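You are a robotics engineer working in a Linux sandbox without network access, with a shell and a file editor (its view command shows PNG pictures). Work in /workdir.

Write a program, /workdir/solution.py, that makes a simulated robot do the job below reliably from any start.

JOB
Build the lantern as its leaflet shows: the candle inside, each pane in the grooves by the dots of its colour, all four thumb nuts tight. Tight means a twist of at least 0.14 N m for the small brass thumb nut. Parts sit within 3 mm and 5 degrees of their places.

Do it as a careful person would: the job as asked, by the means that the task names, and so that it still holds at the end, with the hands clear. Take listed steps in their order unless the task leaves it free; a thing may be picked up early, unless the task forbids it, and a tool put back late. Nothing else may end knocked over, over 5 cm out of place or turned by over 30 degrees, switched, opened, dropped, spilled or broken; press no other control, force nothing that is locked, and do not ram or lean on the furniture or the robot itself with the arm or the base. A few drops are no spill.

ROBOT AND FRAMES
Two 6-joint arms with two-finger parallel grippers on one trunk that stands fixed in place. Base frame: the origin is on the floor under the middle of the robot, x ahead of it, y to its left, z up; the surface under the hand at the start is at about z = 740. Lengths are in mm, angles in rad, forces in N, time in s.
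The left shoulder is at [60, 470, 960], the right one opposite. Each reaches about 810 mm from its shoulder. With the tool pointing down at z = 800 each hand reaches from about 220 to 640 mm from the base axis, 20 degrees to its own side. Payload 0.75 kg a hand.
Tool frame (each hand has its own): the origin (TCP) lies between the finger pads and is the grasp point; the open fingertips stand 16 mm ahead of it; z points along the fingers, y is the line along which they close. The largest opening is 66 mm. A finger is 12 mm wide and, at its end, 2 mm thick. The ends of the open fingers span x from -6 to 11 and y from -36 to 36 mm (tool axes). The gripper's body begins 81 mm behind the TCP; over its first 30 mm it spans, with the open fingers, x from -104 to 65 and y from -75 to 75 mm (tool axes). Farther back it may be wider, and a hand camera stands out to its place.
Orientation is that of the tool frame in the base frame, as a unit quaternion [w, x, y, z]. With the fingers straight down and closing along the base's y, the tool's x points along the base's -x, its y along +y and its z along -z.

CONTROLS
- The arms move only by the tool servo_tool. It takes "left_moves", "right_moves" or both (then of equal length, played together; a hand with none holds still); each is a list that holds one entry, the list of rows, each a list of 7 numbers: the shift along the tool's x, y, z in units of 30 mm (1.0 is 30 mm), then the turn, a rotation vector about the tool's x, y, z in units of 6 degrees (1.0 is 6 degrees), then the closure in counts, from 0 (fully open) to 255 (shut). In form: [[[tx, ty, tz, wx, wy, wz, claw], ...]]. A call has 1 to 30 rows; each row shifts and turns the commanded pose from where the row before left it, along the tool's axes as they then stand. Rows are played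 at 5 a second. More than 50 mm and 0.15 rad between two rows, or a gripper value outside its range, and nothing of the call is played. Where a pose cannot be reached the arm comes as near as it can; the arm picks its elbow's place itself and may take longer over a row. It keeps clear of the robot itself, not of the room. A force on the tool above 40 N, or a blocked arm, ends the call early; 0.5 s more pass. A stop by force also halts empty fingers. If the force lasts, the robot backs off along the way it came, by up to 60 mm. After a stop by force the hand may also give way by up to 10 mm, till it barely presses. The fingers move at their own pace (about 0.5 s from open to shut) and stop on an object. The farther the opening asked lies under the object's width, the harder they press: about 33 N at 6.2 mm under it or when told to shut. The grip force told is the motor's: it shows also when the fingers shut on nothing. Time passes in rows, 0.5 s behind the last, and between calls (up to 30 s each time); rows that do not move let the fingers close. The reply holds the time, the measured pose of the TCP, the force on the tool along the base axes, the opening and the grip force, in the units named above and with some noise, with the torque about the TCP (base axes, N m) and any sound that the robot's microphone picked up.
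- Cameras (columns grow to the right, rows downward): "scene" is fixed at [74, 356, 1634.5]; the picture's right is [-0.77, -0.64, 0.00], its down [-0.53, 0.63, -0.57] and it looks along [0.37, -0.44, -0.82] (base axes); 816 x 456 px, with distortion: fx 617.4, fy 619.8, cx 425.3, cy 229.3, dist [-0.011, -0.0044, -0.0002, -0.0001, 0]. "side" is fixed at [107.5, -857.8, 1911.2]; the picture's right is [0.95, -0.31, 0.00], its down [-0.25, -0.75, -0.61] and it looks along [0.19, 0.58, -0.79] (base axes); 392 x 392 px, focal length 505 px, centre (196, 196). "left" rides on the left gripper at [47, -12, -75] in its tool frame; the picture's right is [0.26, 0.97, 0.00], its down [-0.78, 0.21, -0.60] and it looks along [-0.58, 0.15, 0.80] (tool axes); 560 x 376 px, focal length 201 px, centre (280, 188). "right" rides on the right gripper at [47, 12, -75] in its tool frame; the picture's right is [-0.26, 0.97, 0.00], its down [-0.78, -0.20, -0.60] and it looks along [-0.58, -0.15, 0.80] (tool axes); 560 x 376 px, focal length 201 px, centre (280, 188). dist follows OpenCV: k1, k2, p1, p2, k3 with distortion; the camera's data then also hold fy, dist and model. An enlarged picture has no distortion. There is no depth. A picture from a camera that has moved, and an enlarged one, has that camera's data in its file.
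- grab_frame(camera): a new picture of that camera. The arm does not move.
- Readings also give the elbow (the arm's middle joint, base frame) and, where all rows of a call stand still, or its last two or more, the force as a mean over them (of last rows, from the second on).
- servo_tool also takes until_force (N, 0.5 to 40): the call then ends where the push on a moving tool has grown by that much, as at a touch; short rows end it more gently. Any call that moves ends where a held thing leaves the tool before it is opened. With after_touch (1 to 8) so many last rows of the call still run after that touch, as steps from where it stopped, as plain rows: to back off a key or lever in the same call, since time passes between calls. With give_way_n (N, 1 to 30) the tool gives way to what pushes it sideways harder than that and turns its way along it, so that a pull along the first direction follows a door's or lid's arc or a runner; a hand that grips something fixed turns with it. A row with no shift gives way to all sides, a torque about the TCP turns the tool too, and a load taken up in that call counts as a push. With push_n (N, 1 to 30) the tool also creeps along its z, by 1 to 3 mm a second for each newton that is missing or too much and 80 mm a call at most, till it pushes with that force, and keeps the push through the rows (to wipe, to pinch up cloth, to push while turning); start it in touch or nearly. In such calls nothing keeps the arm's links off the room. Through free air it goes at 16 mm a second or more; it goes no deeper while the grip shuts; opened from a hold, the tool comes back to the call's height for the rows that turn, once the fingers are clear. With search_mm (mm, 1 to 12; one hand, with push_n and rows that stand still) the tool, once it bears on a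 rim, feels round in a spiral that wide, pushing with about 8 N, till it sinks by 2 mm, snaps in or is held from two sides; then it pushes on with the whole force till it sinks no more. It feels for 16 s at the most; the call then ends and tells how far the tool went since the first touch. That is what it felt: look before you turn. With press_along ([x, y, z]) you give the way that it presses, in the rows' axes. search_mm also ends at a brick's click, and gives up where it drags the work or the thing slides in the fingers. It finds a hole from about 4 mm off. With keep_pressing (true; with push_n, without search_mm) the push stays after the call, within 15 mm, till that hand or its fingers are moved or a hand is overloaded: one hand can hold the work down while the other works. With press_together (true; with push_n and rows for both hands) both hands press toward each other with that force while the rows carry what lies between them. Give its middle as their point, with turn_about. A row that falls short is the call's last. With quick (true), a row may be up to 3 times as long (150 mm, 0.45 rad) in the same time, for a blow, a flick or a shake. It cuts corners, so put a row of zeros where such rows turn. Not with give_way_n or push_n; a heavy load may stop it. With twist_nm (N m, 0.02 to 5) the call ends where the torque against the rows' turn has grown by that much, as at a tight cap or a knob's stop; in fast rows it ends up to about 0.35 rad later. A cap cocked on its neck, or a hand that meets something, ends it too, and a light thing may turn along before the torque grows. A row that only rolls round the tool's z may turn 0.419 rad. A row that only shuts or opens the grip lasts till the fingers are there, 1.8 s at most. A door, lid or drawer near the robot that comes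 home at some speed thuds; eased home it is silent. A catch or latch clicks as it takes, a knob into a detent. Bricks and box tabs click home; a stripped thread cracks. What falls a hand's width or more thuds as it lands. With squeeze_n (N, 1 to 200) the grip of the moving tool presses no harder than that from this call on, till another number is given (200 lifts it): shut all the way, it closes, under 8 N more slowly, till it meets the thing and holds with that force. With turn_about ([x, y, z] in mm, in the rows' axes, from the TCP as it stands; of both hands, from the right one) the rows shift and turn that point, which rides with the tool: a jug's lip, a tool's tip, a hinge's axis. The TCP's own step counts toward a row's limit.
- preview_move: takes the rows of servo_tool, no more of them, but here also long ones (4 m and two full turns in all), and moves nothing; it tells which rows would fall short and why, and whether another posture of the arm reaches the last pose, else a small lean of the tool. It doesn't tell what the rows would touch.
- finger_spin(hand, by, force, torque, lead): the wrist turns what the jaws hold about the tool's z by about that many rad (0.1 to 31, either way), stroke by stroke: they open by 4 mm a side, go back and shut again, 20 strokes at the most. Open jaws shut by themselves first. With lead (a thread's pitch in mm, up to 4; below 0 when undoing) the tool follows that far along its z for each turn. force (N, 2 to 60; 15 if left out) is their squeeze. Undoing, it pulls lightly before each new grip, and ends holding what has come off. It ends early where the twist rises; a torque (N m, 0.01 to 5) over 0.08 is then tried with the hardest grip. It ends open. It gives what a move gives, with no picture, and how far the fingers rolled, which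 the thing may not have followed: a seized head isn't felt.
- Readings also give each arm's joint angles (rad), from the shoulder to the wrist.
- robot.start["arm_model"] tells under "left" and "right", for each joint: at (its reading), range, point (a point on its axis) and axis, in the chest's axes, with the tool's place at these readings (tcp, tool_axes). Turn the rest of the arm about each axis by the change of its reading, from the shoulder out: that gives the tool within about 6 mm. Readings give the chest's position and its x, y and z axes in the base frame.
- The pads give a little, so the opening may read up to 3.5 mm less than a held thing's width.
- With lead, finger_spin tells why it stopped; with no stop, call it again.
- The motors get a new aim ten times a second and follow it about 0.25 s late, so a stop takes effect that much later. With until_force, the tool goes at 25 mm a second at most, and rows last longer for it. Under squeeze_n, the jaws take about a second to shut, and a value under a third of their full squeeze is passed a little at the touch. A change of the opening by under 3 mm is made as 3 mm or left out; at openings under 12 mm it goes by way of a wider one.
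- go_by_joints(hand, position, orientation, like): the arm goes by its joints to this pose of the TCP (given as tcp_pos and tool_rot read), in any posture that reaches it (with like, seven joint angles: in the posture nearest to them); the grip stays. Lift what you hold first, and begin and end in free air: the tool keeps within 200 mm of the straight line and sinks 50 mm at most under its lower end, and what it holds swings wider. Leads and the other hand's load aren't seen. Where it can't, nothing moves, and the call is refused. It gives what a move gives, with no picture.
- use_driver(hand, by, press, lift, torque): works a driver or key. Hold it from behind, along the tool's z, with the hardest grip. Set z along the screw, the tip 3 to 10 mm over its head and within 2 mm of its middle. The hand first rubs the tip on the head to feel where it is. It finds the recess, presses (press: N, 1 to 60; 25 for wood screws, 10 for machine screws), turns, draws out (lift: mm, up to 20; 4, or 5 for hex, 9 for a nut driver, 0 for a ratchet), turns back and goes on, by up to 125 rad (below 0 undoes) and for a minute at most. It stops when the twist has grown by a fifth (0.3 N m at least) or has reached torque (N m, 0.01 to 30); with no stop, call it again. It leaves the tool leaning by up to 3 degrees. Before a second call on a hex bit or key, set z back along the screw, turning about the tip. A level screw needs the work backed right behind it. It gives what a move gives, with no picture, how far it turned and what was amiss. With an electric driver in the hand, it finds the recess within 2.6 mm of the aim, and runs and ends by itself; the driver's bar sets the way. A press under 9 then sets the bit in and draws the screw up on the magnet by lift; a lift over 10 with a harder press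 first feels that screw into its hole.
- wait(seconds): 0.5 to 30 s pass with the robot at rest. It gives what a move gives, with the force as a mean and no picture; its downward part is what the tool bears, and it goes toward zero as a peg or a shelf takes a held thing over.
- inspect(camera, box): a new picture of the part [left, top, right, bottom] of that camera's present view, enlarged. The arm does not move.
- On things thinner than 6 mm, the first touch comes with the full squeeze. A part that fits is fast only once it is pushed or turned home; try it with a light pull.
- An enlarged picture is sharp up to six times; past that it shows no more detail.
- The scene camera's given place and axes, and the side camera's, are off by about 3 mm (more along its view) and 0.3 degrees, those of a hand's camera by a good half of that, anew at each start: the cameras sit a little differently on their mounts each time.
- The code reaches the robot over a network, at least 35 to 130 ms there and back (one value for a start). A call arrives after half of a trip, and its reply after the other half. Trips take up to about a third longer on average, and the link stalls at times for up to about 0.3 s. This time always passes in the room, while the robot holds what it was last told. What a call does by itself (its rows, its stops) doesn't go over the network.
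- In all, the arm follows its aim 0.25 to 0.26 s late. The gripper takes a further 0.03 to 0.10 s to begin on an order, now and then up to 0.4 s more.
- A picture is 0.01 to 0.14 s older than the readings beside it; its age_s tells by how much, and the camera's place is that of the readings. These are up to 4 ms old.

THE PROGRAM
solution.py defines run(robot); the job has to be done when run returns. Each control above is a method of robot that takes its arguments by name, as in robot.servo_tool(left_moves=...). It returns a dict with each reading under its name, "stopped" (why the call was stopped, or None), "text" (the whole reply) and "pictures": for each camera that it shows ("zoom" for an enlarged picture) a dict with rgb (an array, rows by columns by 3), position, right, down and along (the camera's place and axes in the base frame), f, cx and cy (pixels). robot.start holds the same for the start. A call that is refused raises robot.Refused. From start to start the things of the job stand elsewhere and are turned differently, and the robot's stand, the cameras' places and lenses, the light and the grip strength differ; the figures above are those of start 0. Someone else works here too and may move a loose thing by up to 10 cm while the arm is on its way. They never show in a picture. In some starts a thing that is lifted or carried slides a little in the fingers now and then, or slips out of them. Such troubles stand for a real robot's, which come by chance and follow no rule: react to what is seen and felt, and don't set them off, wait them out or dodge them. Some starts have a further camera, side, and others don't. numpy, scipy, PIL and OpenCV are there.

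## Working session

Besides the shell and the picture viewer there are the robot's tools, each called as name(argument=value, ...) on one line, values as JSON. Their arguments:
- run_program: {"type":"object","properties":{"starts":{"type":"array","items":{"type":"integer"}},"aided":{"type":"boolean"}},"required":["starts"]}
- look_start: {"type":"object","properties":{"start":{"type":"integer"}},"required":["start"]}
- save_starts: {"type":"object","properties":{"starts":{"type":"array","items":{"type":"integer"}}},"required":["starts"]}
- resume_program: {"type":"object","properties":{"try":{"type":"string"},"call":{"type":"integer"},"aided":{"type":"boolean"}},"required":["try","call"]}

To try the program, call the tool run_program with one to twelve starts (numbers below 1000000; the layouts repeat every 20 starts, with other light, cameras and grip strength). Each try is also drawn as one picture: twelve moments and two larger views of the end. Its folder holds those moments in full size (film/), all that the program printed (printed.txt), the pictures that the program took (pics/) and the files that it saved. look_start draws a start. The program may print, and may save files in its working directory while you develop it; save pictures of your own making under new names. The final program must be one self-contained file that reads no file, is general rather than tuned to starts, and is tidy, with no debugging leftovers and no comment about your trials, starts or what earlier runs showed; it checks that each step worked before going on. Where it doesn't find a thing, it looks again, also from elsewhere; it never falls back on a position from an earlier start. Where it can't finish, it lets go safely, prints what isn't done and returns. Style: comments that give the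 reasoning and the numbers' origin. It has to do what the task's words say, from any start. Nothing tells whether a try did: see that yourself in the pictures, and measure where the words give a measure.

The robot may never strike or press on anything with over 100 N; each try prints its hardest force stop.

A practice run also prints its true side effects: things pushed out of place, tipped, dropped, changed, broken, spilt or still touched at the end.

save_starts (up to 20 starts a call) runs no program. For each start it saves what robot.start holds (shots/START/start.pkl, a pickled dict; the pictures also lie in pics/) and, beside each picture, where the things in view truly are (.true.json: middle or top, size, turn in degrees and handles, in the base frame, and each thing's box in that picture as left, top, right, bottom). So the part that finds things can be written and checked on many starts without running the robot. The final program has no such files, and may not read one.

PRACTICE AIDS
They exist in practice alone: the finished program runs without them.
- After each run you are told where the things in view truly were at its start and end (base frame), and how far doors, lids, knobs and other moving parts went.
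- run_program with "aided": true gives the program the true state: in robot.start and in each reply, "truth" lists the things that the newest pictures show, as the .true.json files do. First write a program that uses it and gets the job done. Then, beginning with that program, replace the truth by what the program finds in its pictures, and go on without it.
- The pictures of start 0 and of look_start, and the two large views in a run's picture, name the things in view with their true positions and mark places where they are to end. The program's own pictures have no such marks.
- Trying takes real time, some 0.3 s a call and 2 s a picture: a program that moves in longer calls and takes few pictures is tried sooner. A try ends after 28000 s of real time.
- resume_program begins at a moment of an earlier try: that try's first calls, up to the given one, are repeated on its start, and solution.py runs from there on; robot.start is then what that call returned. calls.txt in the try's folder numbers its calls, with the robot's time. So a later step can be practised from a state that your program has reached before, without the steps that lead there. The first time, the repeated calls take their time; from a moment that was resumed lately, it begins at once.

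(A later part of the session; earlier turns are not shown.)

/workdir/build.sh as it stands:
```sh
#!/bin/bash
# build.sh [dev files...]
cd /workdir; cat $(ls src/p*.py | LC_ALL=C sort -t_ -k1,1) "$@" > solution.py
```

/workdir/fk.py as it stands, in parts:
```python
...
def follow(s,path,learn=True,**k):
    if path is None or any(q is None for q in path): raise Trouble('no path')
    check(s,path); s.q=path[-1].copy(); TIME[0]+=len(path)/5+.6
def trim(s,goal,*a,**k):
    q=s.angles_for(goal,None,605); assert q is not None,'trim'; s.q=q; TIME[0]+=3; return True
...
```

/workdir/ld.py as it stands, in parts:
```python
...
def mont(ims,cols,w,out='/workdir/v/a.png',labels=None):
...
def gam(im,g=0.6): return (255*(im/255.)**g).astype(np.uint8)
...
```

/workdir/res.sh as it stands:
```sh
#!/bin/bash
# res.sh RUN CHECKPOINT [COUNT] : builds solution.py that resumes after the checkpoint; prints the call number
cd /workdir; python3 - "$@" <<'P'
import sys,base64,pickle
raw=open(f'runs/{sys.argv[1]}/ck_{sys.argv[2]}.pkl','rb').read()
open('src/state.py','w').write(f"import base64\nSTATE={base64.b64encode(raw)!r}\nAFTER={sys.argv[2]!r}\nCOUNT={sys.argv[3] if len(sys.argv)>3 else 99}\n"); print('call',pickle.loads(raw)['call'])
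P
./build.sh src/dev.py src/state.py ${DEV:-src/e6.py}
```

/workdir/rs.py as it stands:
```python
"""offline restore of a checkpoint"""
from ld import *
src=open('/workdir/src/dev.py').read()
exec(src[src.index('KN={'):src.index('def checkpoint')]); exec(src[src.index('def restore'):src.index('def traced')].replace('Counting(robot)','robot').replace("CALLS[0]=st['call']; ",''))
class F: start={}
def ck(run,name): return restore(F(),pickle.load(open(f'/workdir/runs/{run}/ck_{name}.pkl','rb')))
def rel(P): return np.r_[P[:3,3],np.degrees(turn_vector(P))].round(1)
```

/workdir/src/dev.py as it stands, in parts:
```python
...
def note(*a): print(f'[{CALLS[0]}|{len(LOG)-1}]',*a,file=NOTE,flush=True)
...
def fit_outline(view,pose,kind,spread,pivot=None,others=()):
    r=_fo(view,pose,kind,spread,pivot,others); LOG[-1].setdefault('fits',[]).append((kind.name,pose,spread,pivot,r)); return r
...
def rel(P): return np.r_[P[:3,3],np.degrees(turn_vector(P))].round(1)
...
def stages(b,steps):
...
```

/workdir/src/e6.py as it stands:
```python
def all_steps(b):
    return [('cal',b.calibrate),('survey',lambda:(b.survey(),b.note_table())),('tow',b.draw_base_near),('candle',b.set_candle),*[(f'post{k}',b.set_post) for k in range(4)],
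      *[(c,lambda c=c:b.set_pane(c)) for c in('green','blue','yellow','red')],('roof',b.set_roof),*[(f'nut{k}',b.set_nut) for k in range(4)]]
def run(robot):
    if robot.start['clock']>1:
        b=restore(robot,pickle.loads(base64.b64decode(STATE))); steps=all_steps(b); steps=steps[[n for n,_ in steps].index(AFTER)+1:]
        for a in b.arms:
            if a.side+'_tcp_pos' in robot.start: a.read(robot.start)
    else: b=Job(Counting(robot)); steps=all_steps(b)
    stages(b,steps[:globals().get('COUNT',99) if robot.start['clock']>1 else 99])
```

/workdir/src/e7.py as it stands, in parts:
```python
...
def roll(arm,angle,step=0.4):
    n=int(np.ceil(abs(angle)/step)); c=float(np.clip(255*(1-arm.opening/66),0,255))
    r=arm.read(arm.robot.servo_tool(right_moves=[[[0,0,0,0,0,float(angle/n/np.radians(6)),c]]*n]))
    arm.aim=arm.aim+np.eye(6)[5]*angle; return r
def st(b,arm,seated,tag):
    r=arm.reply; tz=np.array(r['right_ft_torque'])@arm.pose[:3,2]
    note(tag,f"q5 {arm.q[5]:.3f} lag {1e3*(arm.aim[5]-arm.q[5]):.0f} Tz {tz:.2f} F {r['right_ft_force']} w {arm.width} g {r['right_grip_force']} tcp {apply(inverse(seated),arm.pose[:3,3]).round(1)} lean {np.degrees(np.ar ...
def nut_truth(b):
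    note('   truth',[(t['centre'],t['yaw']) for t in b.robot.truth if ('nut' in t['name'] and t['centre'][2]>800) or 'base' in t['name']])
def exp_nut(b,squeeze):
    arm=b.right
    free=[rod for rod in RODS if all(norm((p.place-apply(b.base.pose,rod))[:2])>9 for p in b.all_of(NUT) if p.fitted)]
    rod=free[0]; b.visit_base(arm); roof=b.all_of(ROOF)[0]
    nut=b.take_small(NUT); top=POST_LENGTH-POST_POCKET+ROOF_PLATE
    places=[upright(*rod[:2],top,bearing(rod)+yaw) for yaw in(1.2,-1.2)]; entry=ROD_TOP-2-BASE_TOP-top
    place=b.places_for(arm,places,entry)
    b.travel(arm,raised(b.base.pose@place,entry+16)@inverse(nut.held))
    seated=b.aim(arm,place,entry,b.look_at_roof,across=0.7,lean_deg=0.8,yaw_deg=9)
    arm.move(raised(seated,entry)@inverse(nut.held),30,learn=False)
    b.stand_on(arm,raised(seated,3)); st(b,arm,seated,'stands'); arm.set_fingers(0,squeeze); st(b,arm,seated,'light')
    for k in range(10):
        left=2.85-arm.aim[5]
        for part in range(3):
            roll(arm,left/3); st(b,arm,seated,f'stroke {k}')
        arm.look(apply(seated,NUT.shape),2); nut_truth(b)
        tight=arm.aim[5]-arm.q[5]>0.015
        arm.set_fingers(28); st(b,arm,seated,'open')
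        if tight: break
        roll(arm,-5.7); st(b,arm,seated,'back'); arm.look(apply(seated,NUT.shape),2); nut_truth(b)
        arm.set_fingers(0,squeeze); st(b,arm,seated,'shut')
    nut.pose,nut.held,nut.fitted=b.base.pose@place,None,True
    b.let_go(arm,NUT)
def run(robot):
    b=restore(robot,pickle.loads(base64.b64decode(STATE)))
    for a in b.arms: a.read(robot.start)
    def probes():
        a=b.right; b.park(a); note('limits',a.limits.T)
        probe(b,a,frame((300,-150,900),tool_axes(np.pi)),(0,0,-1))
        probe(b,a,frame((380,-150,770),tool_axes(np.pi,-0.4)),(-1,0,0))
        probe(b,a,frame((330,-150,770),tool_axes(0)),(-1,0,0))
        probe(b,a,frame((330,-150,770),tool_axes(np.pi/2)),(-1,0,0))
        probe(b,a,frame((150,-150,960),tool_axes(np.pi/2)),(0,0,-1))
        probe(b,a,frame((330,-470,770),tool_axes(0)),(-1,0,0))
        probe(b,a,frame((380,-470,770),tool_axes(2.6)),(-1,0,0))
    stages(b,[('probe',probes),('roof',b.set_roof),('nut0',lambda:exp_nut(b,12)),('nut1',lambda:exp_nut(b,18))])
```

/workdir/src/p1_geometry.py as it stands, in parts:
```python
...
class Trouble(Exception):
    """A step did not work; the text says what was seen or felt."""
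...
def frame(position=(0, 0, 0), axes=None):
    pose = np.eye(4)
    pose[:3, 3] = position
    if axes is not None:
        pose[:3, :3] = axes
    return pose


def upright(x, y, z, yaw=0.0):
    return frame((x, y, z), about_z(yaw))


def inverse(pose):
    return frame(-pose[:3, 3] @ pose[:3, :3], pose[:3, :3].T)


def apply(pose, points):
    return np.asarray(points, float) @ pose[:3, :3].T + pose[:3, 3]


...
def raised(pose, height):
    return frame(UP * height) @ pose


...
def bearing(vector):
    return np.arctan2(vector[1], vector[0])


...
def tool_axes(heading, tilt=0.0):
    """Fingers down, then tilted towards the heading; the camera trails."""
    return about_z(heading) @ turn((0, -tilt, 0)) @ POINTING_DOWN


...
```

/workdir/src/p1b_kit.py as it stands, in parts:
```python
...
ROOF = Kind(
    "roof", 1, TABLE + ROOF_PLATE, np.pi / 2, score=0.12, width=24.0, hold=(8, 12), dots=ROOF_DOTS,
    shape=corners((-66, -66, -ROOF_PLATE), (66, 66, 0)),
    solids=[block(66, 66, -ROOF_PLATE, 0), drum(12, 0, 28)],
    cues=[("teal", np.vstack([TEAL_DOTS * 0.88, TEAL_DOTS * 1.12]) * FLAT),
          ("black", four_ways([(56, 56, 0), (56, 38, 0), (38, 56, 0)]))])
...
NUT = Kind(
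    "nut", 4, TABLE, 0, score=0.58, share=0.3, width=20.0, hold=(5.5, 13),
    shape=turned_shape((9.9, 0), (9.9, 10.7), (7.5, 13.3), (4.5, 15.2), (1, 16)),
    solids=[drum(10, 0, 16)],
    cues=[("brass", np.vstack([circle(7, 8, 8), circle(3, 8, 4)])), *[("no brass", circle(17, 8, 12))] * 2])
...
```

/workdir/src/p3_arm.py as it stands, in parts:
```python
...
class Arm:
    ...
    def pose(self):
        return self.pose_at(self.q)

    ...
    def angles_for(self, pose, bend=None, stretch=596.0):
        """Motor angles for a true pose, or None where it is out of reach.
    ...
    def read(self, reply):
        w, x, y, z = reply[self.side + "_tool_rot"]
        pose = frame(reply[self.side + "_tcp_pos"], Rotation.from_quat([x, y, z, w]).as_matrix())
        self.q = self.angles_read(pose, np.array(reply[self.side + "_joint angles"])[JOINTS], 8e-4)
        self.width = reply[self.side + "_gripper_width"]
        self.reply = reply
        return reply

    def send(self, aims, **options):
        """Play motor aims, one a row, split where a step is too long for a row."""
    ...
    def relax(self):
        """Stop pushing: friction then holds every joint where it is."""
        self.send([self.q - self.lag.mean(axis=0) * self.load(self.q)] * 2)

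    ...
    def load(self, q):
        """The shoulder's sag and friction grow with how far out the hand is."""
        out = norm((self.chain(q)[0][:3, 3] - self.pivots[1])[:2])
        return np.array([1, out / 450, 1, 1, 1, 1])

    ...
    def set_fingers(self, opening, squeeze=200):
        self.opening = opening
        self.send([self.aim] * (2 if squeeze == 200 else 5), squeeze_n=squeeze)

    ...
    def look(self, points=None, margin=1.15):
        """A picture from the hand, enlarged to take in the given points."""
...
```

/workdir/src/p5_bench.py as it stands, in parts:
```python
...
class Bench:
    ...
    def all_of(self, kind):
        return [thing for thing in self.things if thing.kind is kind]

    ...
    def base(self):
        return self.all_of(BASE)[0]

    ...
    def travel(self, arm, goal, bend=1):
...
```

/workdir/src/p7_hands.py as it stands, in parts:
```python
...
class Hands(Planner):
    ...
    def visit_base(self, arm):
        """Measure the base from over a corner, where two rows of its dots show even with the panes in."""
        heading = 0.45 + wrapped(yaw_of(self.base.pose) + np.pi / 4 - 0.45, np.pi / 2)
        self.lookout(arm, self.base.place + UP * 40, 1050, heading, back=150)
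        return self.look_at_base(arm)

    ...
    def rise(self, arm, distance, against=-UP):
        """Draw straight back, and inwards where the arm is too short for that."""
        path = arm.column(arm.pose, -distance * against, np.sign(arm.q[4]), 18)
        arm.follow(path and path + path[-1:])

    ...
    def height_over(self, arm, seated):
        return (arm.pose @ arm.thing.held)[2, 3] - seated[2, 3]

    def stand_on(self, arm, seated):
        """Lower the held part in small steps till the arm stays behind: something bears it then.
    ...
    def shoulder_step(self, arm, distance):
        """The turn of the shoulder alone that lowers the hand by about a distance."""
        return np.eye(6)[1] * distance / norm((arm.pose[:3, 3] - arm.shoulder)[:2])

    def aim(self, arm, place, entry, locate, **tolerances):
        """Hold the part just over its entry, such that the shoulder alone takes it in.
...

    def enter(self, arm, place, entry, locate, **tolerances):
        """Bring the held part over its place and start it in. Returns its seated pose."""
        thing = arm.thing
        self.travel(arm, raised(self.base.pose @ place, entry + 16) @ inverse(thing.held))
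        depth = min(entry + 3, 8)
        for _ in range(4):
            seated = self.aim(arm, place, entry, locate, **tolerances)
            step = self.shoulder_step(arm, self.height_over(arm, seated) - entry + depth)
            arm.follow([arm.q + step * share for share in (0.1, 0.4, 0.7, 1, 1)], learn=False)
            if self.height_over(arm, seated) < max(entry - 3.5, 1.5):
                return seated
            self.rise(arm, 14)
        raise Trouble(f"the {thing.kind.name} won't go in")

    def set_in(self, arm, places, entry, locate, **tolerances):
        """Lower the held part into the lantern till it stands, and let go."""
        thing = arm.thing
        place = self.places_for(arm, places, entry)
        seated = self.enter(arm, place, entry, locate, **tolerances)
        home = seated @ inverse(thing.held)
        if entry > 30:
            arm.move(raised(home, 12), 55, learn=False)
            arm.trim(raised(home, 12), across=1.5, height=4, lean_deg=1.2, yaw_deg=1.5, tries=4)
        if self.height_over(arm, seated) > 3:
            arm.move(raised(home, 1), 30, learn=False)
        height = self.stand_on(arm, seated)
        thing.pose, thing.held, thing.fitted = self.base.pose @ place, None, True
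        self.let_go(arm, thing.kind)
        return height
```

```bash
cd /workdir
python3 - <<'E'
p='/workdir/src/e7.py'; s=open(p).read()
a=s.index("    b.stand_on(arm,raised(seated,3))"); z=s.index("    nut.pose,nut.held")
s=s[:a]+'''    b.stand_on(arm,raised(seated,3)); st(b,arm,seated,'stands')
    total=0; tight=0
    for k in range(10):
        while arm.aim[5]<2.8 and tight<4:
            left=2.85-arm.aim[5]
            if squeeze and k>0:
                n=int(np.ceil(left/squeeze)); r=arm.read(arm.robot.servo_tool(right_moves=[[[0,0,0,0,0,float(left/n/np.radians(6)),255]]*min(n,30)]],twist_nm=0.15))
                arm.aim=arm.aim+np.eye(6)[5]*left/n*min(n,30)
                if r['stopped']:
                    arm.aim=arm.q.copy(); tight=9; st(b,arm,seated,'stop'); arm.look(apply(seated,NUT.shape),2); nut_truth(b)
                    for j in range(8): roll(arm,0.012); st(b,arm,seated,f'more')
            else:
                d=min(left,max(33-total,0.25 if not tight else 0.05)); total+=d
                roll(arm,d); tight+=arm.aim[5]-arm.q[5]>0.017
            st(b,arm,seated,f'stroke {k} {total:.2f}')
            if tight or total>36: arm.look(apply(seated,NUT.shape),2); nut_truth(b)
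            if total>40: tight=9
        arm.look(apply(seated,NUT.shape),2); nut_truth(b)
        arm.set_fingers(28)
        if tight>3: break
        goal=arm.pose; goal[2,3]=seated[2,3]+18.5
        arm.trim(goal,across=0.8,height=0.8,lean_deg=1,yaw_deg=9)
        roll(arm,-2.85-arm.aim[5]); arm.set_fingers(0); st(b,arm,seated,'shut')
'''+s[z:]
a=s.index("    def probes():")
s=s[:a]+'''    def short():
        a=b.right; b.travel(a,frame((300,-330,900),tool_axes(0))); note('lag',a.q-a.aim)
        for x in (130,130,300):
            a.send([a.angles_for(frame((x,-300,830),tool_axes(0)),1)]); note(a.reply['text'],rel(a.pose),a.q-a.aim)
    stages(b,[('roof',b.set_roof),('nut0',lambda:exp_nut(b,0)),('nut1',lambda:exp_nut(b,0.2))])
'''
open(p,'w').write(s)
E
DEV=src/e7.py ./res.sh 012_start31 post3
```

```text
call 251
```

resume_program(try="012_start31", call=251, aided=true)

```text
start 31: the program crashed; ended at 401 s after 0 calls; force stops 0; side effects: none; picture: runs/019_start31/film.png
truly, at the start (base frame, mm): weighted lantern base middle [444.0, -164.0, 812.0], turned 170.0 degrees; grooved post middle [485.0, -372.0, 800.0], turned -87.0 degrees; grooved post middle [488.0, -424.0, 800.0], turned -87.0 degrees; grooved post middle [491.0, -476.0, 800.0], turned -87.0 degrees; grooved post middle [494.0, -528.0, 800.0], turned -87.0 degrees; red pane middle [435.0, 121.0, 798.0], turned 16.0 degrees; yellow pane middle [422.0, 169.0, 798.0], turned 16.0 degrees; blue pane middle [462.0, 25.0, 798.0], turned 16.0 degrees; green pane middle [448.0, 73.0, 798.0], turned 16.0 degrees; battery candle middle [314.0, -27.0, 761.0], turned 140.0 degrees; lantern roof middle [332.0, -504.0, 759.0], turned -85.0 degrees; small brass thumb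 nut middle [316.0, -188.0, 748.0], turned -57.0 degrees; small brass thumb nut middle [297.0, -398.0, 748.0], turned 132.0 degrees; small brass thumb nut middle [372.0, -271.0, 748.0], turned -33.0 degrees; small brass thumb nut middle [484.0, -287.0, 748.0], turned 120.0 degrees; pane holder middle [442.0, 97.0, 753.0], turned -74.0 degrees
truly, at the end (base frame, mm): weighted lantern base middle [429.0, -164.0, 812.0], turned 160.0 degrees; grooved post middle [457.0, -224.0, 812.0], turned -21.0 degrees; grooved post middle [489.0, -136.0, 812.0], turned -110.0 degrees; grooved post middle [401.0, -103.0, 812.0], turned -110.0 degrees; grooved post middle [369.0, -192.0, 812.0], turned -19.0 degrees; red pane middle [435.0, 121.0, 798.0], turned 16.0 degrees; yellow pane middle [422.0, 169.0, 798.0], turned 16.0 degrees; blue pane middle [462.0, 25.0, 798.0], turned 16.0 degrees; green pane middle [448.0, 73.0, 798.0], turned 16.0 degrees; battery candle middle [429.0, -164.0, 779.0], turned 151.0 degrees; lantern roof middle [332.0, -504.0, 759.0], turned -85.0 degrees; small brass thumb nut middle [316.0, -188.0, 748.0], turned -57.0 degrees; small brass thumb nut middle [297.0, -398.0, 748.0], turned 132.0 degrees; small brass thumb nut middle [372.0, -271.0, 748.0], turned -33.0 degrees; small brass thumb nut middle [484.0, -287.0, 748.0], turned 120.0 degrees; large brass thumb nut middle [280.0, 405.0, 749.0], turned 90.0 degrees
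Traceback (most recent call last):
  File "solution.py", line 1933
    n=int(np.ceil(left/squeeze)); r=arm.read(arm.robot.servo_tool(right_moves=[[[0,0,0,0,0,float(left/n/np.radians(6)),255]]*min(n,30)]],twist_nm=0.15))
                                                                                                                                       ^
SyntaxError: closing parenthesis ']' does not match opening parenthesis '('
```

```bash
cd /workdir && sed -i 's/255\]\]\*min(n,30)\]\],twist/255]]*min(n,30)],twist/' src/e7.py && echo 'python3 -m py_compile solution.py' >> build.sh && DEV=src/e7.py ./res.sh 012_start31 post3
```

```text
call 251
```

resume_program(try="012_start31", call=251, aided=true)

```text
start 31: the program ran to its end; ended at 583 s after 157 calls; force stops 0; side effects: none; picture: runs/020_start31/film.png
truly, at the start (base frame, mm): weighted lantern base middle [444.0, -164.0, 812.0], turned 170.0 degrees; grooved post middle [485.0, -372.0, 800.0], turned -87.0 degrees; grooved post middle [488.0, -424.0, 800.0], turned -87.0 degrees; grooved post middle [491.0, -476.0, 800.0], turned -87.0 degrees; grooved post middle [494.0, -528.0, 800.0], turned -87.0 degrees; red pane middle [435.0, 121.0, 798.0], turned 16.0 degrees; yellow pane middle [422.0, 169.0, 798.0], turned 16.0 degrees; blue pane middle [462.0, 25.0, 798.0], turned 16.0 degrees; green pane middle [448.0, 73.0, 798.0], turned 16.0 degrees; battery candle middle [314.0, -27.0, 761.0], turned 140.0 degrees; lantern roof middle [332.0, -504.0, 759.0], turned -85.0 degrees; small brass thumb nut middle [316.0, -188.0, 748.0], turned -57.0 degrees; small brass thumb nut middle [297.0, -398.0, 748.0], turned 132.0 degrees; small brass thumb nut middle [372.0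, -271.0, 748.0], turned -33.0 degrees; small brass thumb nut middle [484.0, -287.0, 748.0], turned 120.0 degrees; pane holder middle [442.0, 97.0, 753.0], turned -74.0 degrees
truly, at the end (base frame, mm): weighted lantern base middle [449.0, -169.0, 812.0], turned 172.0 degrees; grooved post middle [488.0, -222.0, 812.0], turned -9.0 degrees; grooved post middle [502.0, -129.0, 812.0], turned -98.0 degrees; grooved post middle [409.0, -116.0, 812.0], turned -98.0 degrees; grooved post middle [396.0, -209.0, 812.0], turned -7.0 degrees; red pane middle [435.0, 121.0, 798.0], turned 16.0 degrees; yellow pane middle [422.0, 169.0, 798.0], turned 16.0 degrees; blue pane middle [462.0, 25.0, 798.0], turned 16.0 degrees; green pane middle [448.0, 73.0, 798.0], turned 16.0 degrees; battery candle middle [448.0, -170.0, 779.0], turned 163.0 degrees; lantern roof middle [449.0, -169.0, 885.0], turned -8.0 degrees; small brass thumb nut middle [316.0, -188.0, 748.0], turned -57.0 degrees; small brass thumb nut middle [403.0, -193.0, 886.0], turned -11.0 degrees; small brass thumb nut middle [372.0, -271.0, 748.0], turned -33.0 degrees; small brass thumb nut middle [484.0, -287.0, 748.0], turned 120.0 degrees; large brass thumb nut middle [280.0, 405.0, 749.0], turned 90.0 degrees
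nut1 Trouble("the base's dots don't show")
```

```bash
cd /workdir && awk '/checkpoint roof/{f=1} f' runs/020_start31/note.txt | cut -c1-200 | grep -v '^  ' | grep -v -E 'look_at_load' | head -110
```

```text
[273|4] == checkpoint roof clock 431.1
[275|5] look_at_base [ 427.9 -160.6  761.9   -0.2   -0.1  160.1] [62]
[278|6] look_again nut [ 297.  -395.4] moved 0.6 [0.69]
[281|6] trim [ 1.3 -0.5 -1.9 -0.2  0.1 -0. ] -> [-1.1  0.2 -0.1  0.1  0.4 -0. ] 2 True
[291|9] trim [ 4.2 -0.  -4.1  0.9 -1.4 -0.4] -> [-0.2 -0.1  0.3 -0.  -0.3 -0.5] 3 True
[298|11] trim [-0.5 -0.5 -0.1  0.  -0.4 -0.5] -> [-0.5 -0.4  0.4 -0.1 -0.3 -1. ] 5 True
[299|11] height_over 4.4 off [-0.1 -2.   4.4 -0.3  0.2 -0.2] F [-3.1, -3.9, 3.9]
[300|11] height_over 4.4 off [-0.  -2.1  4.4 -0.3  0.1 -0.2] F [3.5, 1.1, 9.7]
[301|11] height_over 4.2 off [-0.  -2.4  4.2 -0.4  0.2 -0.2] F [3.8, 1.1, 14.9]
[302|11] stands q5 -1.572 lag -1 Tz -0.05 F [-1.0, -2.8, -2.6] w 18.8 g 33.3 tcp [ 0.5 -2.5 26.9] lean 1.1
[303|11] stroke 0 4.42 q5 2.848 lag 2 Tz -0.01 F [-1.7, -2.2, -3.2] w 18.8 g 33.2 tcp [ 0.3 -3.  27.5] lean 1.1
[304|12]    truth [([429.0, -164.0, 812.0], 160.0), ([372.0, -187.0, 893.0], -7.0)]
[306|12] trim [ 0.   0.  -9.2  0.   0.   0. ] -> [-0.2 -0.3 -0.4  0.5 -0.6 -0.3] 1 True
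[308|12] shut q5 -2.845 lag -5 Tz 0.03 F [-5.0, -2.9, 1.3] w 0.0 g 25.6 tcp [ 2.  -3.1 17.2] lean 1.2
[309|12] stroke 1 10.12 q5 2.835 lag 15 Tz -0.04 F [0.9, 0.8, 1.8] w 0.0 g 25.1 tcp [ 0.6 -3.8 17.2] lean 1.0
[310|13]    truth [([449.0, -169.0, 812.0], 171.0), ([391.0, -195.0, 886.0], 15.0)]
[313|13] trim [0.  0.  1.6 0.  0.  0. ] -> [ 0.1  0.2  0.2  0.3 -0.1 -0.3] 2 True
[315|13] shut q5 -2.845 lag -5 Tz 0.01 F [-1.7, -1.5, 0.3] w 0.0 g 25.7 tcp [ 2.8 -6.2 19.6] lean 0.8
[316|13] stroke 2 15.82 q5 2.842 lag 8 Tz -0.06 F [-2.1, -2.7, 1.7] w 0.0 g 26.0 tcp [ 2.8 -6.6 19.6] lean 0.8
[317|14]    truth [([449.0, -169.0, 812.0], 172.0), ([403.0, -194.0, 886.0], 0.0)]
[322|14] trim [ 0.   0.  -1.1  0.   0.   0. ] -> [ 0.1 -0.   0.5 -0.1  0.1 -0. ] 4 True
[324|14] shut q5 -2.848 lag -2 Tz 0.03 F [-4.9, -4.1, -0.7] w 0.0 g 26.1 tcp [ 3.5 -4.9 16.7] lean 0.8
[325|14] stroke 3 21.52 q5 2.834 lag 16 Tz -0.03 F [-2.0, -1.1, -0.1] w 0.0 g 26.2 tcp [ 3.5 -5.1 16.5] lean 0.9
[326|15]    truth [([449.0, -169.0, 812.0], 172.0), ([403.0, -193.0, 886.0], -8.0)]
[328|15] trim [0. 0. 2. 0. 0. 0.] -> [ 0.1 -0.3 -0.3  0.1 -0.2 -0.4] 1 True
[330|15] shut q5 -2.844 lag -6 Tz 0.07 F [-5.7, -5.8, -2.6] w 0.0 g 26.3 tcp [ 3.1 -6.  19.8] lean 0.8
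[331|15] stroke 4 27.22 q5 2.839 lag 11 Tz -0.04 F [-1.6, -0.3, 1.3] w 0.0 g 25.7 tcp [ 3.3 -6.1 19.8] lean 0.9
[332|16]    truth [([449.0, -169.0, 812.0], 172.0), ([403.0, -193.0, 886.0], -8.0)]
[339|16] trim [ 0.   0.  -1.4  0.   0.   0. ] -> [ 0.5  0.3 -0.6  0.1 -0.2  0.2] 6 True
[341|16] shut q5 -2.849 lag -1 Tz 0.07 F [-5.5, -5.2, -0.8] w 0.0 g 25.5 tcp [ 3.7 -5.1 19.4] lean 1.1
[342|16] stroke 5 32.92 q5 2.834 lag 16 Tz -0.02 F [-3.3, -2.4, 0.0] w 0.0 g 26.0 tcp [ 3.8 -5.3 19.4] lean 1.1
[343|17]    truth [([449.0, -169.0, 812.0], 172.0), ([403.0, -193.0, 886.0], -8.0)]
[349|17] trim [ 0.   0.  -0.9  0.   0.   0. ] -> [ 0.3  0.2  0.4 -0.   0.  -0. ] 5 True
[351|17] shut q5 -2.852 lag 2 Tz 0.02 F [0.3, 0.0, 1.3] w 0.0 g 26.0 tcp [ 4.6 -7.2 19.5] lean 0.9
[352|17] stroke 6 33.17 q5 -2.605 lag 5 Tz -0.03 F [-4.3, -3.8, -2.1] w 0.0 g 25.9 tcp [ 4.7 -7.3 19.5] lean 0.8
[353|17] stroke 6 33.42 q5 -2.361 lag 11 Tz -0.01 F [-1.3, -0.1, 0.1] w 0.0 g 25.7 tcp [ 4.7 -7.4 19.6] lean 0.9
[354|17] stroke 6 33.67 q5 -2.107 lag 7 Tz 0.00 F [-0.9, 0.1, 0.4] w 0.0 g 25.5 tcp [ 4.6 -7.5 19.6] lean 0.9
[355|17] stroke 6 33.92 q5 -1.861 lag 11 Tz -0.04 F [0.5, 0.4, 0.4] w 0.0 g 26.0 tcp [ 4.7 -7.6 19.6] lean 0.8
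[356|17] stroke 6 34.17 q5 -1.610 lag 10 Tz 0.00 F [0.2, -0.1, -0.2] w 0.0 g 26.2 tcp [ 4.7 -7.6 19.6] lean 0.9
[357|17] stroke 6 34.42 q5 -1.364 lag 14 Tz -0.02 F [-0.5, -1.0, 0.6] w 0.0 g 25.6 tcp [ 4.6 -7.7 19.6] lean 0.8
[358|17] stroke 6 34.67 q5 -1.107 lag 7 Tz 0.02 F [-1.1, -1.9, -0.7] w 0.0 g 25.5 tcp [ 4.6 -7.7 19.6] lean 0.9
[359|17] stroke 6 34.92 q5 -0.859 lag 9 Tz 0.02 F [-3.9, -3.5, -1.1] w 0.0 g 26.1 tcp [ 4.6 -7.7 19.7] lean 0.8
[360|17] stroke 6 35.17 q5 -0.611 lag 11 Tz -0.04 F [-4.4, -3.4, -0.4] w 0.0 g 25.8 tcp [ 4.6 -7.5 19.8] lean 0.8
[361|17] stroke 6 35.42 q5 -0.360 lag 10 Tz -0.01 F [-0.8, -0.7, -1.3] w 0.0 g 25.9 tcp [ 4.5 -7.6 19.8] lean 0.9
[362|17] stroke 6 35.67 q5 -0.112 lag 12 Tz -0.01 F [1.2, 0.7, 0.0] w 0.0 g 25.5 tcp [ 4.5 -7.6 19.8] lean 0.9
[363|17] stroke 6 35.92 q5 0.144 lag 6 Tz -0.03 F [0.7, 0.6, 1.4] w 0.0 g 25.6 tcp [ 4.5 -7.6 19.8] lean 0.8
[364|17] stroke 6 36.17 q5 0.389 lag 11 Tz 0.01 F [-4.6, -4.2, -1.8] w 0.0 g 25.9 tcp [ 4.6 -7.7 19.7] lean 0.8
[365|18]    truth [([449.0, -169.0, 812.0], 172.0), ([403.0, -193.0, 886.0], -8.0)]
[366|18] stroke 6 36.42 q5 0.639 lag 11 Tz -0.02 F [-1.8, -1.1, -0.3] w 0.0 g 26.1 tcp [ 4.7 -7.7 19.8] lean 0.8
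[367|19]    truth [([449.0, -169.0, 812.0], 172.0), ([403.0, -193.0, 886.0], -8.0)]
[368|19] stroke 6 36.67 q5 0.887 lag 13 Tz -0.02 F [0.7, 1.1, 0.8] w 0.0 g 26.0 tcp [ 4.7 -7.8 19.8] lean 0.8
[369|20]    truth [([449.0, -169.0, 812.0], 172.0), ([403.0, -193.0, 886.0], -8.0)]
[370|20] stroke 6 36.92 q5 1.138 lag 12 Tz 0.02 F [-0.6, -0.5, -0.2] w 0.0 g 26.5 tcp [ 4.7 -7.8 19.8] lean 0.8
[371|21]    truth [([449.0, -169.0, 812.0], 172.0), ([403.0, -193.0, 886.0], -8.0)]
[372|21] stroke 6 37.17 q5 1.387 lag 13 Tz -0.03 F [1.6, 1.7, 0.7] w 0.0 g 25.6 tcp [ 4.7 -7.7 19.8] lean 0.8
[373|22]    truth [([449.0, -169.0, 812.0], 172.0), ([403.0, -193.0, 886.0], -8.0)]
[374|22] stroke 6 37.42 q5 1.639 lag 11 Tz -0.03 F [-0.4, -0.3, 0.7] w 0.0 g 25.9 tcp [ 4.6 -7.7 19.9] lean 0.8
[375|23]    truth [([449.0, -169.0, 812.0], 172.0), ([403.0, -193.0, 886.0], -8.0)]
[376|23] stroke 6 37.67 q5 1.891 lag 9 Tz -0.02 F [-5.4, -4.5, -1.9] w 0.0 g 25.9 tcp [ 4.7 -7.8 19.8] lean 0.8
[377|24]    truth [([449.0, -169.0, 812.0], 172.0), ([403.0, -193.0, 886.0], -8.0)]
[378|24] stroke 6 37.92 q5 2.142 lag 8 Tz -0.02 F [-1.4, -1.8, -1.2] w 0.0 g 25.6 tcp [ 4.7 -7.9 20. ] lean 0.7
[379|25]    truth [([449.0, -169.0, 812.0], 172.0), ([403.0, -193.0, 886.0], -8.0)]
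[380|25] stroke 6 38.17 q5 2.392 lag 8 Tz -0.02 F [-1.2, -0.9, 0.1] w 0.0 g 25.9 tcp [ 4.7 -7.9 19.9] lean 0.8
[381|26]    truth [([449.0, -169.0, 812.0], 172.0), ([403.0, -193.0, 886.0], -8.0)]
[382|26] stroke 6 38.42 q5 2.639 lag 11 Tz -0.04 F [1.3, 2.1, 2.7] w 0.0 g 25.8 tcp [ 4.7 -8.1 20. ] lean 0.8
[383|27]    truth [([449.0, -169.0, 812.0], 172.0), ([403.0, -193.0, 886.0], -8.0)]
[384|27] stroke 6 38.62 q5 2.843 lag 7 Tz -0.04 F [-1.4, -2.0, 0.1] w 0.0 g 25.9 tcp [ 4.7 -8.2 19.9] lean 0.8
[385|28]    truth [([449.0, -169.0, 812.0], 172.0), ([403.0, -193.0, 886.0], -8.0)]
[386|29]    truth [([449.0, -169.0, 812.0], 172.0), ([403.0, -193.0, 886.0], -8.0)]
[388|29] trim [ 0.   0.  -1.5  0.   0.   0. ] -> [ 0.1  0.4 -0.2  0.   0.1  0.2] 1 True
[390|29] shut q5 -2.852 lag 2 Tz 0.04 F [-3.3, -2.9, -0.7] w 0.0 g 25.8 tcp [ 4.4 -7.1 17.2] lean 0.8
[391|29] stroke 7 38.87 q5 -2.613 lag 13 Tz -0.02 F [1.4, 1.2, 0.6] w 0.0 g 25.6 tcp [ 4.4 -7.1 17.2] lean 0.8
[392|30]    truth [([449.0, -169.0, 812.0], 172.0), ([403.0, -193.0, 886.0], -11.0)]
[393|30] stroke 7 39.12 q5 -2.361 lag 11 Tz -0.00 F [-5.0, -2.9, -1.0] w 0.0 g 25.4 tcp [ 4.4 -6.9 17.1] lean 0.9
[394|31]    truth [([449.0, -169.0, 812.0], 172.0), ([403.0, -193.0, 886.0], -11.0)]
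[395|31] stroke 7 39.37 q5 -2.110 lag 10 Tz -0.03 F [-0.3, -0.4, 0.3] w 0.0 g 25.9 tcp [ 4.4 -6.9 17.2] lean 0.8
[396|32]    truth [([449.0, -169.0, 812.0], 172.0), ([403.0, -193.0, 886.0], -11.0)]
[397|32] stroke 7 39.62 q5 -1.859 lag 9 Tz 0.02 F [-4.1, -4.2, -0.8] w 0.0 g 25.9 tcp [ 4.4 -6.7 17.2] lean 0.8
[398|33]    truth [([449.0, -169.0, 812.0], 172.0), ([403.0, -193.0, 886.0], -11.0)]
[399|33] stroke 7 39.87 q5 -1.610 lag 10 Tz -0.03 F [0.3, 0.8, 1.2] w 0.0 g 25.8 tcp [ 4.4 -6.9 17.2] lean 0.8
[400|34]    truth [([449.0, -169.0, 812.0], 172.0), ([403.0, -193.0, 886.0], -11.0)]
[401|34] stroke 7 40.12 q5 -1.363 lag 13 Tz -0.03 F [-1.2, -1.3, 0.8] w 0.0 g 26.1 tcp [ 4.4 -6.9 17.2] lean 0.8
[402|35]    truth [([449.0, -169.0, 812.0], 172.0), ([403.0, -193.0, 886.0], -11.0)]
[403|36]    truth [([449.0, -169.0, 812.0], 172.0), ([403.0, -193.0, 886.0], -11.0)]
[406|36] nut0 -> None
[406|36] == checkpoint nut0 clock 579.2
Traceback (most recent call last):
<run_path>.Trouble: the base's dots don't show
```

```bash
cd /workdir && python3 - <<'E'
p='src/p7_hands.py'; s=open(p).read()
old=s[s.index('    def enter(self'):s.index('    def set_in(self')]
new='''    def enter(self, arm, place, entry, locate, floor=0.0, **tolerances):
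        """Bring the held part over its place and start it in, no lower than the floor. Returns its seated pose."""
        thing = arm.thing
        self.travel(arm, raised(self.base.pose @ place, entry + 16) @ inverse(thing.held))
        for _ in range(4):
            seated = self.aim(arm, place, entry, locate, **tolerances)
            step = self.shoulder_step(arm, self.height_over(arm, seated) - max(entry - 8, floor - 2))
            arm.follow([arm.q + step * share for share in (0.1, 0.4, 0.7, 1, 1)], learn=False)
            if self.height_over(arm, seated) < max(entry - 3.5, floor + 1.5):
                return seated
            self.rise(arm, 14)
        raise Trouble(f"the {thing.kind.name} won't go in")

'''
s=s.replace(old,new); open(p,'w').write(s)
p='src/e7.py'; s=open(p).read()
a=s.index("    b.travel(arm,raised(b.base.pose@place,entry+16)"); z=s.index("    total=0")
s=s[:a]+'''    seated=b.enter(arm,place,7,b.look_at_roof,4,across=0.7,lean_deg=0.8,yaw_deg=9); arm.relax(); st(b,arm,seated,'stands')
    axis=(arm.pose@nut.held)[:3,3]
'''+s[z:]
s=s.replace('''        arm.set_fingers(28)
''','''        arm.set_fingers(32)
''')
a=s.index("        goal=arm.pose;"); z=s.index("    nut.pose,nut.held")
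s=s[:a]+'''        roll(arm,-2.85-arm.aim[5])
        goal=frame((*axis[:2],seated[2,3]+18.3),tool_axes(bearing(arm.pose[:3,1])-np.pi/2))
        arm.trim(goal,across=1,height=0.9,lean_deg=1.5,yaw_deg=9)
        arm.opening=0; arm.relax(); arm.relax(); st(b,arm,seated,'shut')
        assert arm.width>17
'''+s[z:]
s=s.replace("d=min(left,max(33-total,0.25 if not tight else 0.05))","d=min(left,max(32-total,0.3 if not tight else 0.03))").replace("total>36","total>50").replace("total>40","total>44").replace(">0.017",">0.02")
open(p,'w').write(s)
E
DEV=src/e7.py ./res.sh 012_start31 post3
```

```text
call 251
```

resume_program(try="012_start31", call=251, aided=true)

```text
start 31: the program ran to its end; ended at 518 s after 80 calls; force stops 0; side effects: none; picture: runs/021_start31/film.png
truly, at the start (base frame, mm): weighted lantern base middle [444.0, -164.0, 812.0], turned 170.0 degrees; grooved post middle [485.0, -372.0, 800.0], turned -87.0 degrees; grooved post middle [488.0, -424.0, 800.0], turned -87.0 degrees; grooved post middle [491.0, -476.0, 800.0], turned -87.0 degrees; grooved post middle [494.0, -528.0, 800.0], turned -87.0 degrees; red pane middle [435.0, 121.0, 798.0], turned 16.0 degrees; yellow pane middle [422.0, 169.0, 798.0], turned 16.0 degrees; blue pane middle [462.0, 25.0, 798.0], turned 16.0 degrees; green pane middle [448.0, 73.0, 798.0], turned 16.0 degrees; battery candle middle [314.0, -27.0, 761.0], turned 140.0 degrees; lantern roof middle [332.0, -504.0, 759.0], turned -85.0 degrees; small brass thumb nut middle [316.0, -188.0, 748.0], turned -57.0 degrees; small brass thumb nut middle [297.0, -398.0, 748.0], turned 132.0 degrees; small brass thumb nut middle [372.0, -271.0, 748.0], turned -33.0 degrees;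 small brass thumb nut middle [484.0, -287.0, 748.0], turned 120.0 degrees; pane holder middle [442.0, 97.0, 753.0], turned -74.0 degrees
truly, at the end (base frame, mm): weighted lantern base middle [419.0, -176.0, 812.0], turned 157.0 degrees; grooved post middle [443.0, -237.0, 812.0], turned -23.0 degrees; grooved post middle [480.0, -151.0, 812.0], turned -113.0 degrees; grooved post middle [394.0, -114.0, 812.0], turned -113.0 degrees; grooved post middle [357.0, -200.0, 812.0], turned -23.0 degrees; red pane middle [435.0, 121.0, 798.0], turned 16.0 degrees; yellow pane middle [422.0, 169.0, 798.0], turned 16.0 degrees; blue pane middle [462.0, 25.0, 798.0], turned 16.0 degrees; green pane middle [448.0, 73.0, 798.0], turned 16.0 degrees; battery candle middle [418.0, -176.0, 779.0], turned 147.0 degrees; lantern roof middle [418.0, -176.0, 885.0], turned -23.0 degrees; small brass thumb nut middle [316.0, -188.0, 748.0], turned -57.0 degrees; small brass thumb nut middle [357.0, -201.0, 886.0], turned -114.0 degrees; small brass thumb nut middle [372.0, -271.0, 748.0], turned -33.0 degrees; small brass thumb nut middle [484.0, -287.0, 748.0], turned 120.0 degrees; large brass thumb nut middle [280.0, 405.0, 749.0], turned 90.0 degrees
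nut0 AssertionError()
```

```bash
cd /workdir && awk '/checkpoint roof/{f=1} f' runs/021_start31/note.txt | cut -c1-200 | grep -v '^  ' | head -70; cat > t1.py <<'E'
from rs import *
D=load('021_start31'); L=D['log']; n=len(L)
mont([gam(l['v'].rgb) for l in L[-8:]],4,320,labels=list(range(n-8,n)))
E
python3 t1.py
```

```text
[272|4] == checkpoint roof clock 429.9
[274|5] look_at_base [ 427.7 -161.   761.8   -0.2   -0.1  160.1] [65]
[277|6] look_again nut [ 297.1 -395.4] moved 0.7 [0.79]
[279|6] trim [ 1.6  0.4 -2.2  0.  -0.2  0.5] -> [1.  0.1 0.4 0.1 0.1 0.4] 1 True
[282|7] look_at_load nut at [-1.9  0.1 13.6] foot [-1.8  0.1 19.1] lean [-0.   0.1] w 18.8 [0.88]
[286|9] look_at_load nut at [-1.8  0.2 13.4] foot [-1.8  0.1 18.9] lean [-0.   0.1] w 18.8 [0.88]
[290|9] trim [ 2.1 -0.9 -5.2  1.1 -1.3  0.1] -> [-0.1  0.4 -1.  -0.1  0.1  0.7] 4 True
[292|11] look_at_load nut at [-1.4  0.2 12.9] foot [-1.4  0.2 18.4] lean [-0.   0.1] w 18.8 [0.83]
[293|11] trim [-0.9  0.4 -1.7  0.  -0.   0.6] -> [-0.2 -0.2 -0.4 -0.1  0.1 -0.2] 1 True
[293|11] height_over 16.4 off [-0.  -1.9 16.4 -1.4  0.2  0.2] F [2.6, 0.0, 4.2]
[294|11] height_over 4.0 off [0.8 0.4 4.  0.3 0.1 0.3] F [-4.8, -4.8, 7.6]
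[295|11] stands q5 -1.569 lag -2 Tz -0.01 F [1.5, 2.3, 1.4] w 18.8 g 32.9 tcp [-0.6  0.1 22.5] lean 0.4
[296|11] stroke 0 4.42 q5 2.839 lag 11 Tz -0.04 F [4.9, 2.5, -2.6] w 18.8 g 33.1 tcp [-0.5  0.6 22. ] lean 0.4
[297|12]    truth [([429.0, -165.0, 812.0], 160.0), ([369.0, -194.0, 888.0], -6.0)]
[300|12] trim [-1.5  1.4 -4.2  0.3 -0.3  0. ] -> [ 0.2 -0.1  0.4 -0.1  0.2 -0.3] 1 True
[302|12] shut q5 -2.841 lag -3 Tz -0.08 F [2.8, 2.4, 0.9] w 18.4 g 32.9 tcp [ 0.4  1.1 17.5] lean 0.2
[303|12] stroke 1 10.11 q5 2.843 lag 7 Tz -0.02 F [1.7, 2.0, 0.7] w 18.4 g 32.7 tcp [ 0.7  1.5 17.3] lean 0.2
[304|13]    truth [([427.0, -166.0, 812.0], 160.0), ([367.0, -193.0, 888.0], 30.0)]
[307|13] trim [-0.3  1.6  0.7  0.   0.1 -0. ] -> [ 0.2  0.7  0.9 -0.   0.2  0.2] 1 True
[309|13] shut q5 -2.831 lag -4 Tz 0.01 F [-0.5, -0.9, 0.1] w 18.4 g 33.4 tcp [ 0.2  1.1 17.5] lean 0.2
[310|13] stroke 2 15.80 q5 2.834 lag 16 Tz 0.04 F [0.0, -0.5, -0.7] w 18.4 g 33.0 tcp [ 0.1  1.7 17.5] lean 0.2
[311|14]    truth [([427.0, -167.0, 812.0], 160.0), ([367.0, -195.0, 887.0], 66.0)]
[315|14] trim [-0.4  1.4  0.2 -0.1  0.2  0. ] -> [ 0.3 -0.8  0.1 -0.3  0.4 -0.4] 2 True
[317|14] shut q5 -2.840 lag -2 Tz -0.03 F [2.5, 2.9, -0.2] w 18.4 g 33.1 tcp [ 1.   0.5 18. ] lean 0.3
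[318|14] stroke 3 21.49 q5 2.837 lag 13 Tz 0.03 F [2.1, 1.7, 0.2] w 18.0 g 33.1 tcp [ 1.4  1.4 17.8] lean 0.3
[319|15]    truth [([426.0, -168.0, 812.0], 159.0), ([366.0, -196.0, 887.0], 101.0)]
[321|15] trim [-0.   0.5  0.1 -0.1  0.2  0. ] -> [-0.   0.5  0.1 -0.1  0.2  0. ] 0 True
[323|15] shut q5 -2.841 lag -4 Tz -0.00 F [2.3, 3.6, -0.1] w 17.6 g 33.3 tcp [ 0.1  0.9 18.2] lean 0.3
[324|15] stroke 4 27.19 q5 2.839 lag 11 Tz -0.01 F [0.6, -0.2, -0.2] w 16.8 g 33.3 tcp [-0.1  2.2 17.9] lean 0.1
[325|16]    truth [([425.0, -172.0, 812.0], 160.0), ([365.0, -200.0, 886.0], 147.0)]
[329|16] trim [0.4 2.2 0.2 0.  0.  0. ] -> [-0.5  0.1 -0.1 -0.3  0.4 -0.4] 2 True
[331|16] shut q5 -2.840 lag -2 Tz 0.02 F [-1.1, -0.3, -1.9] w 0.0 g 25.8 tcp [-0.9 -0.4 19.4] lean 0.8
Traceback (most recent call last):
AssertionError
```

View /workdir/v/a.png

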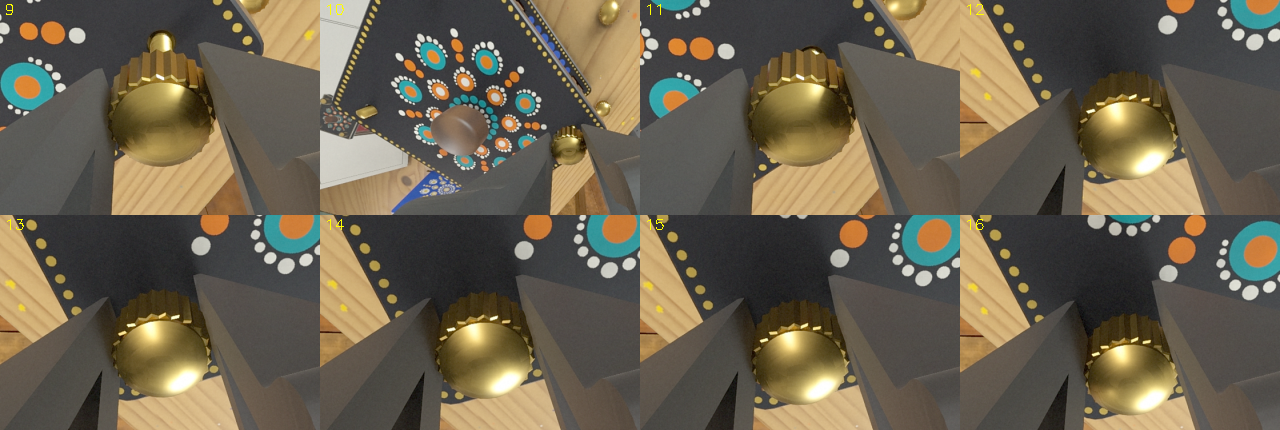

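```bash
cd /workdir && python3 - <<'E'
p='src/e7.py'; s=open(p).read()
a=s.index("    axis=(arm"); z=s.index("    nut.pose,nut.held")
s=s[:a]+'''    at=arm.pose@nut.held; total=0; arm.set_fingers(0,12)
    def regrip(sq):
        nonlocal at
        arm.set_fingers(32); roll(arm,-2.85-arm.aim[5])
        at=upright(*at[:2,3],seated[2,3]+max(4-total/6.28*0.7,0))
        v=arm.look(apply(at,NUT.shape),2); at,share=fit_outline(v,at,NUT,(2,2,0.5,0,0,0)); note('nut',apply(inverse(seated),at[:3,3]).round(1),round(share,2)); nut_truth(b)
        goal=frame((*at[:2,3],seated[2,3]+18.5),tool_axes(bearing(arm.pose[:3,1])-np.pi/2))@frame((-0.5,0,0))
        arm.trim(goal,across=0.8,height=1.0,lean_deg=1.5,yaw_deg=9); arm.relax()
        arm.set_fingers(0,sq); st(b,arm,seated,'shut')
        assert arm.width>17
    for k in range(12):
        left=2.85-arm.aim[5]
        if total+left<33: roll(arm,left); total+=left; st(b,arm,seated,f'stroke {k} {total:.1f}')
        else:
            n=int(np.ceil(left/0.2)); q0=arm.q[5]
            r=arm.read(arm.robot.servo_tool(right_moves=[[[0,0,0,0,0,float(left/n/np.radians(6)),255]]*n],twist_nm=0.06))
            arm.aim=arm.aim+np.eye(6)[5]*left; total+=arm.q[5]-q0
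            if r['stopped']: arm.aim=arm.q.copy()
            st(b,arm,seated,f'slow {total:.1f}')
            if r['stopped']: break
        regrip(12 if total+5.7<33 else squeeze)
    arm.look(apply(seated,NUT.shape),2); nut_truth(b)
    regrip(200)
    for j in range(14):
        roll(arm,0.012 if j<8 else 0.04); st(b,arm,seated,f'more')
        if j%2: arm.look(apply(seated,NUT.shape),2); nut_truth(b)
    arm.relax(); arm.set_fingers(32)
'''+s[z:]
s=s.replace("exp_nut(b,0))","exp_nut(b,20))").replace("exp_nut(b,0.2))","exp_nut(b,12))").replace("rod=free[0]; b.visit_base(arm); roof=b.all_of(ROOF)[0]","rod=free[0]")
open(p,'w').write(s)
E
DEV=src/e7.py ./res.sh 012_start31 post3
```

```text
call 251
```

resume_program(try="012_start31", call=251, aided=true)

```text
start 31: the program ran to its end; ended at 605 s after 148 calls; force stops 0; side effects: none; picture: runs/022_start31/film.png
truly, at the start (base frame, mm): weighted lantern base middle [444.0, -164.0, 812.0], turned 170.0 degrees; grooved post middle [485.0, -372.0, 800.0], turned -87.0 degrees; grooved post middle [488.0, -424.0, 800.0], turned -87.0 degrees; grooved post middle [491.0, -476.0, 800.0], turned -87.0 degrees; grooved post middle [494.0, -528.0, 800.0], turned -87.0 degrees; red pane middle [435.0, 121.0, 798.0], turned 16.0 degrees; yellow pane middle [422.0, 169.0, 798.0], turned 16.0 degrees; blue pane middle [462.0, 25.0, 798.0], turned 16.0 degrees; green pane middle [448.0, 73.0, 798.0], turned 16.0 degrees; battery candle middle [314.0, -27.0, 761.0], turned 140.0 degrees; lantern roof middle [332.0, -504.0, 759.0], turned -85.0 degrees; small brass thumb nut middle [316.0, -188.0, 748.0], turned -57.0 degrees; small brass thumb nut middle [297.0, -398.0, 748.0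], turned 132.0 degrees; small brass thumb nut middle [372.0, -271.0, 748.0], turned -33.0 degrees; small brass thumb nut middle [484.0, -287.0, 748.0], turned 120.0 degrees; pane holder middle [442.0, 97.0, 753.0], turned -74.0 degrees
truly, at the end (base frame, mm): weighted lantern base middle [417.0, -165.0, 812.0], turned 157.0 degrees; grooved post middle [442.0, -227.0, 812.0], turned -24.0 degrees; grooved post middle [479.0, -140.0, 812.0], turned -113.0 degrees; grooved post middle [392.0, -103.0, 812.0], turned -113.0 degrees; grooved post middle [356.0, -190.0, 812.0], turned -23.0 degrees; red pane middle [435.0, 121.0, 798.0], turned 16.0 degrees; yellow pane middle [422.0, 169.0, 798.0], turned 16.0 degrees; blue pane middle [462.0, 25.0, 798.0], turned 16.0 degrees; green pane middle [448.0, 73.0, 798.0], turned 16.0 degrees; battery candle middle [418.0, -165.0, 779.0], turned 148.0 degrees; lantern roof middle [417.0, -165.0, 885.0], turned -23.0 degrees; small brass thumb nut middle [316.0, -188.0, 748.0], turned -57.0 degrees; small brass thumb nut middle [355.0, -190.0, 884.0], turned -121.0 degrees; small brass thumb nut middle [372.0, -271.0, 748.0], turned -33.0 degrees; small brass thumb nut middle [484.0, -287.0, 748.0], turned 120.0 degrees; large brass thumb nut middle [280.0, 405.0, 749.0], turned 90.0 degrees
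nut1 Trouble('the fingers shut to 0 mm on the nut')
```

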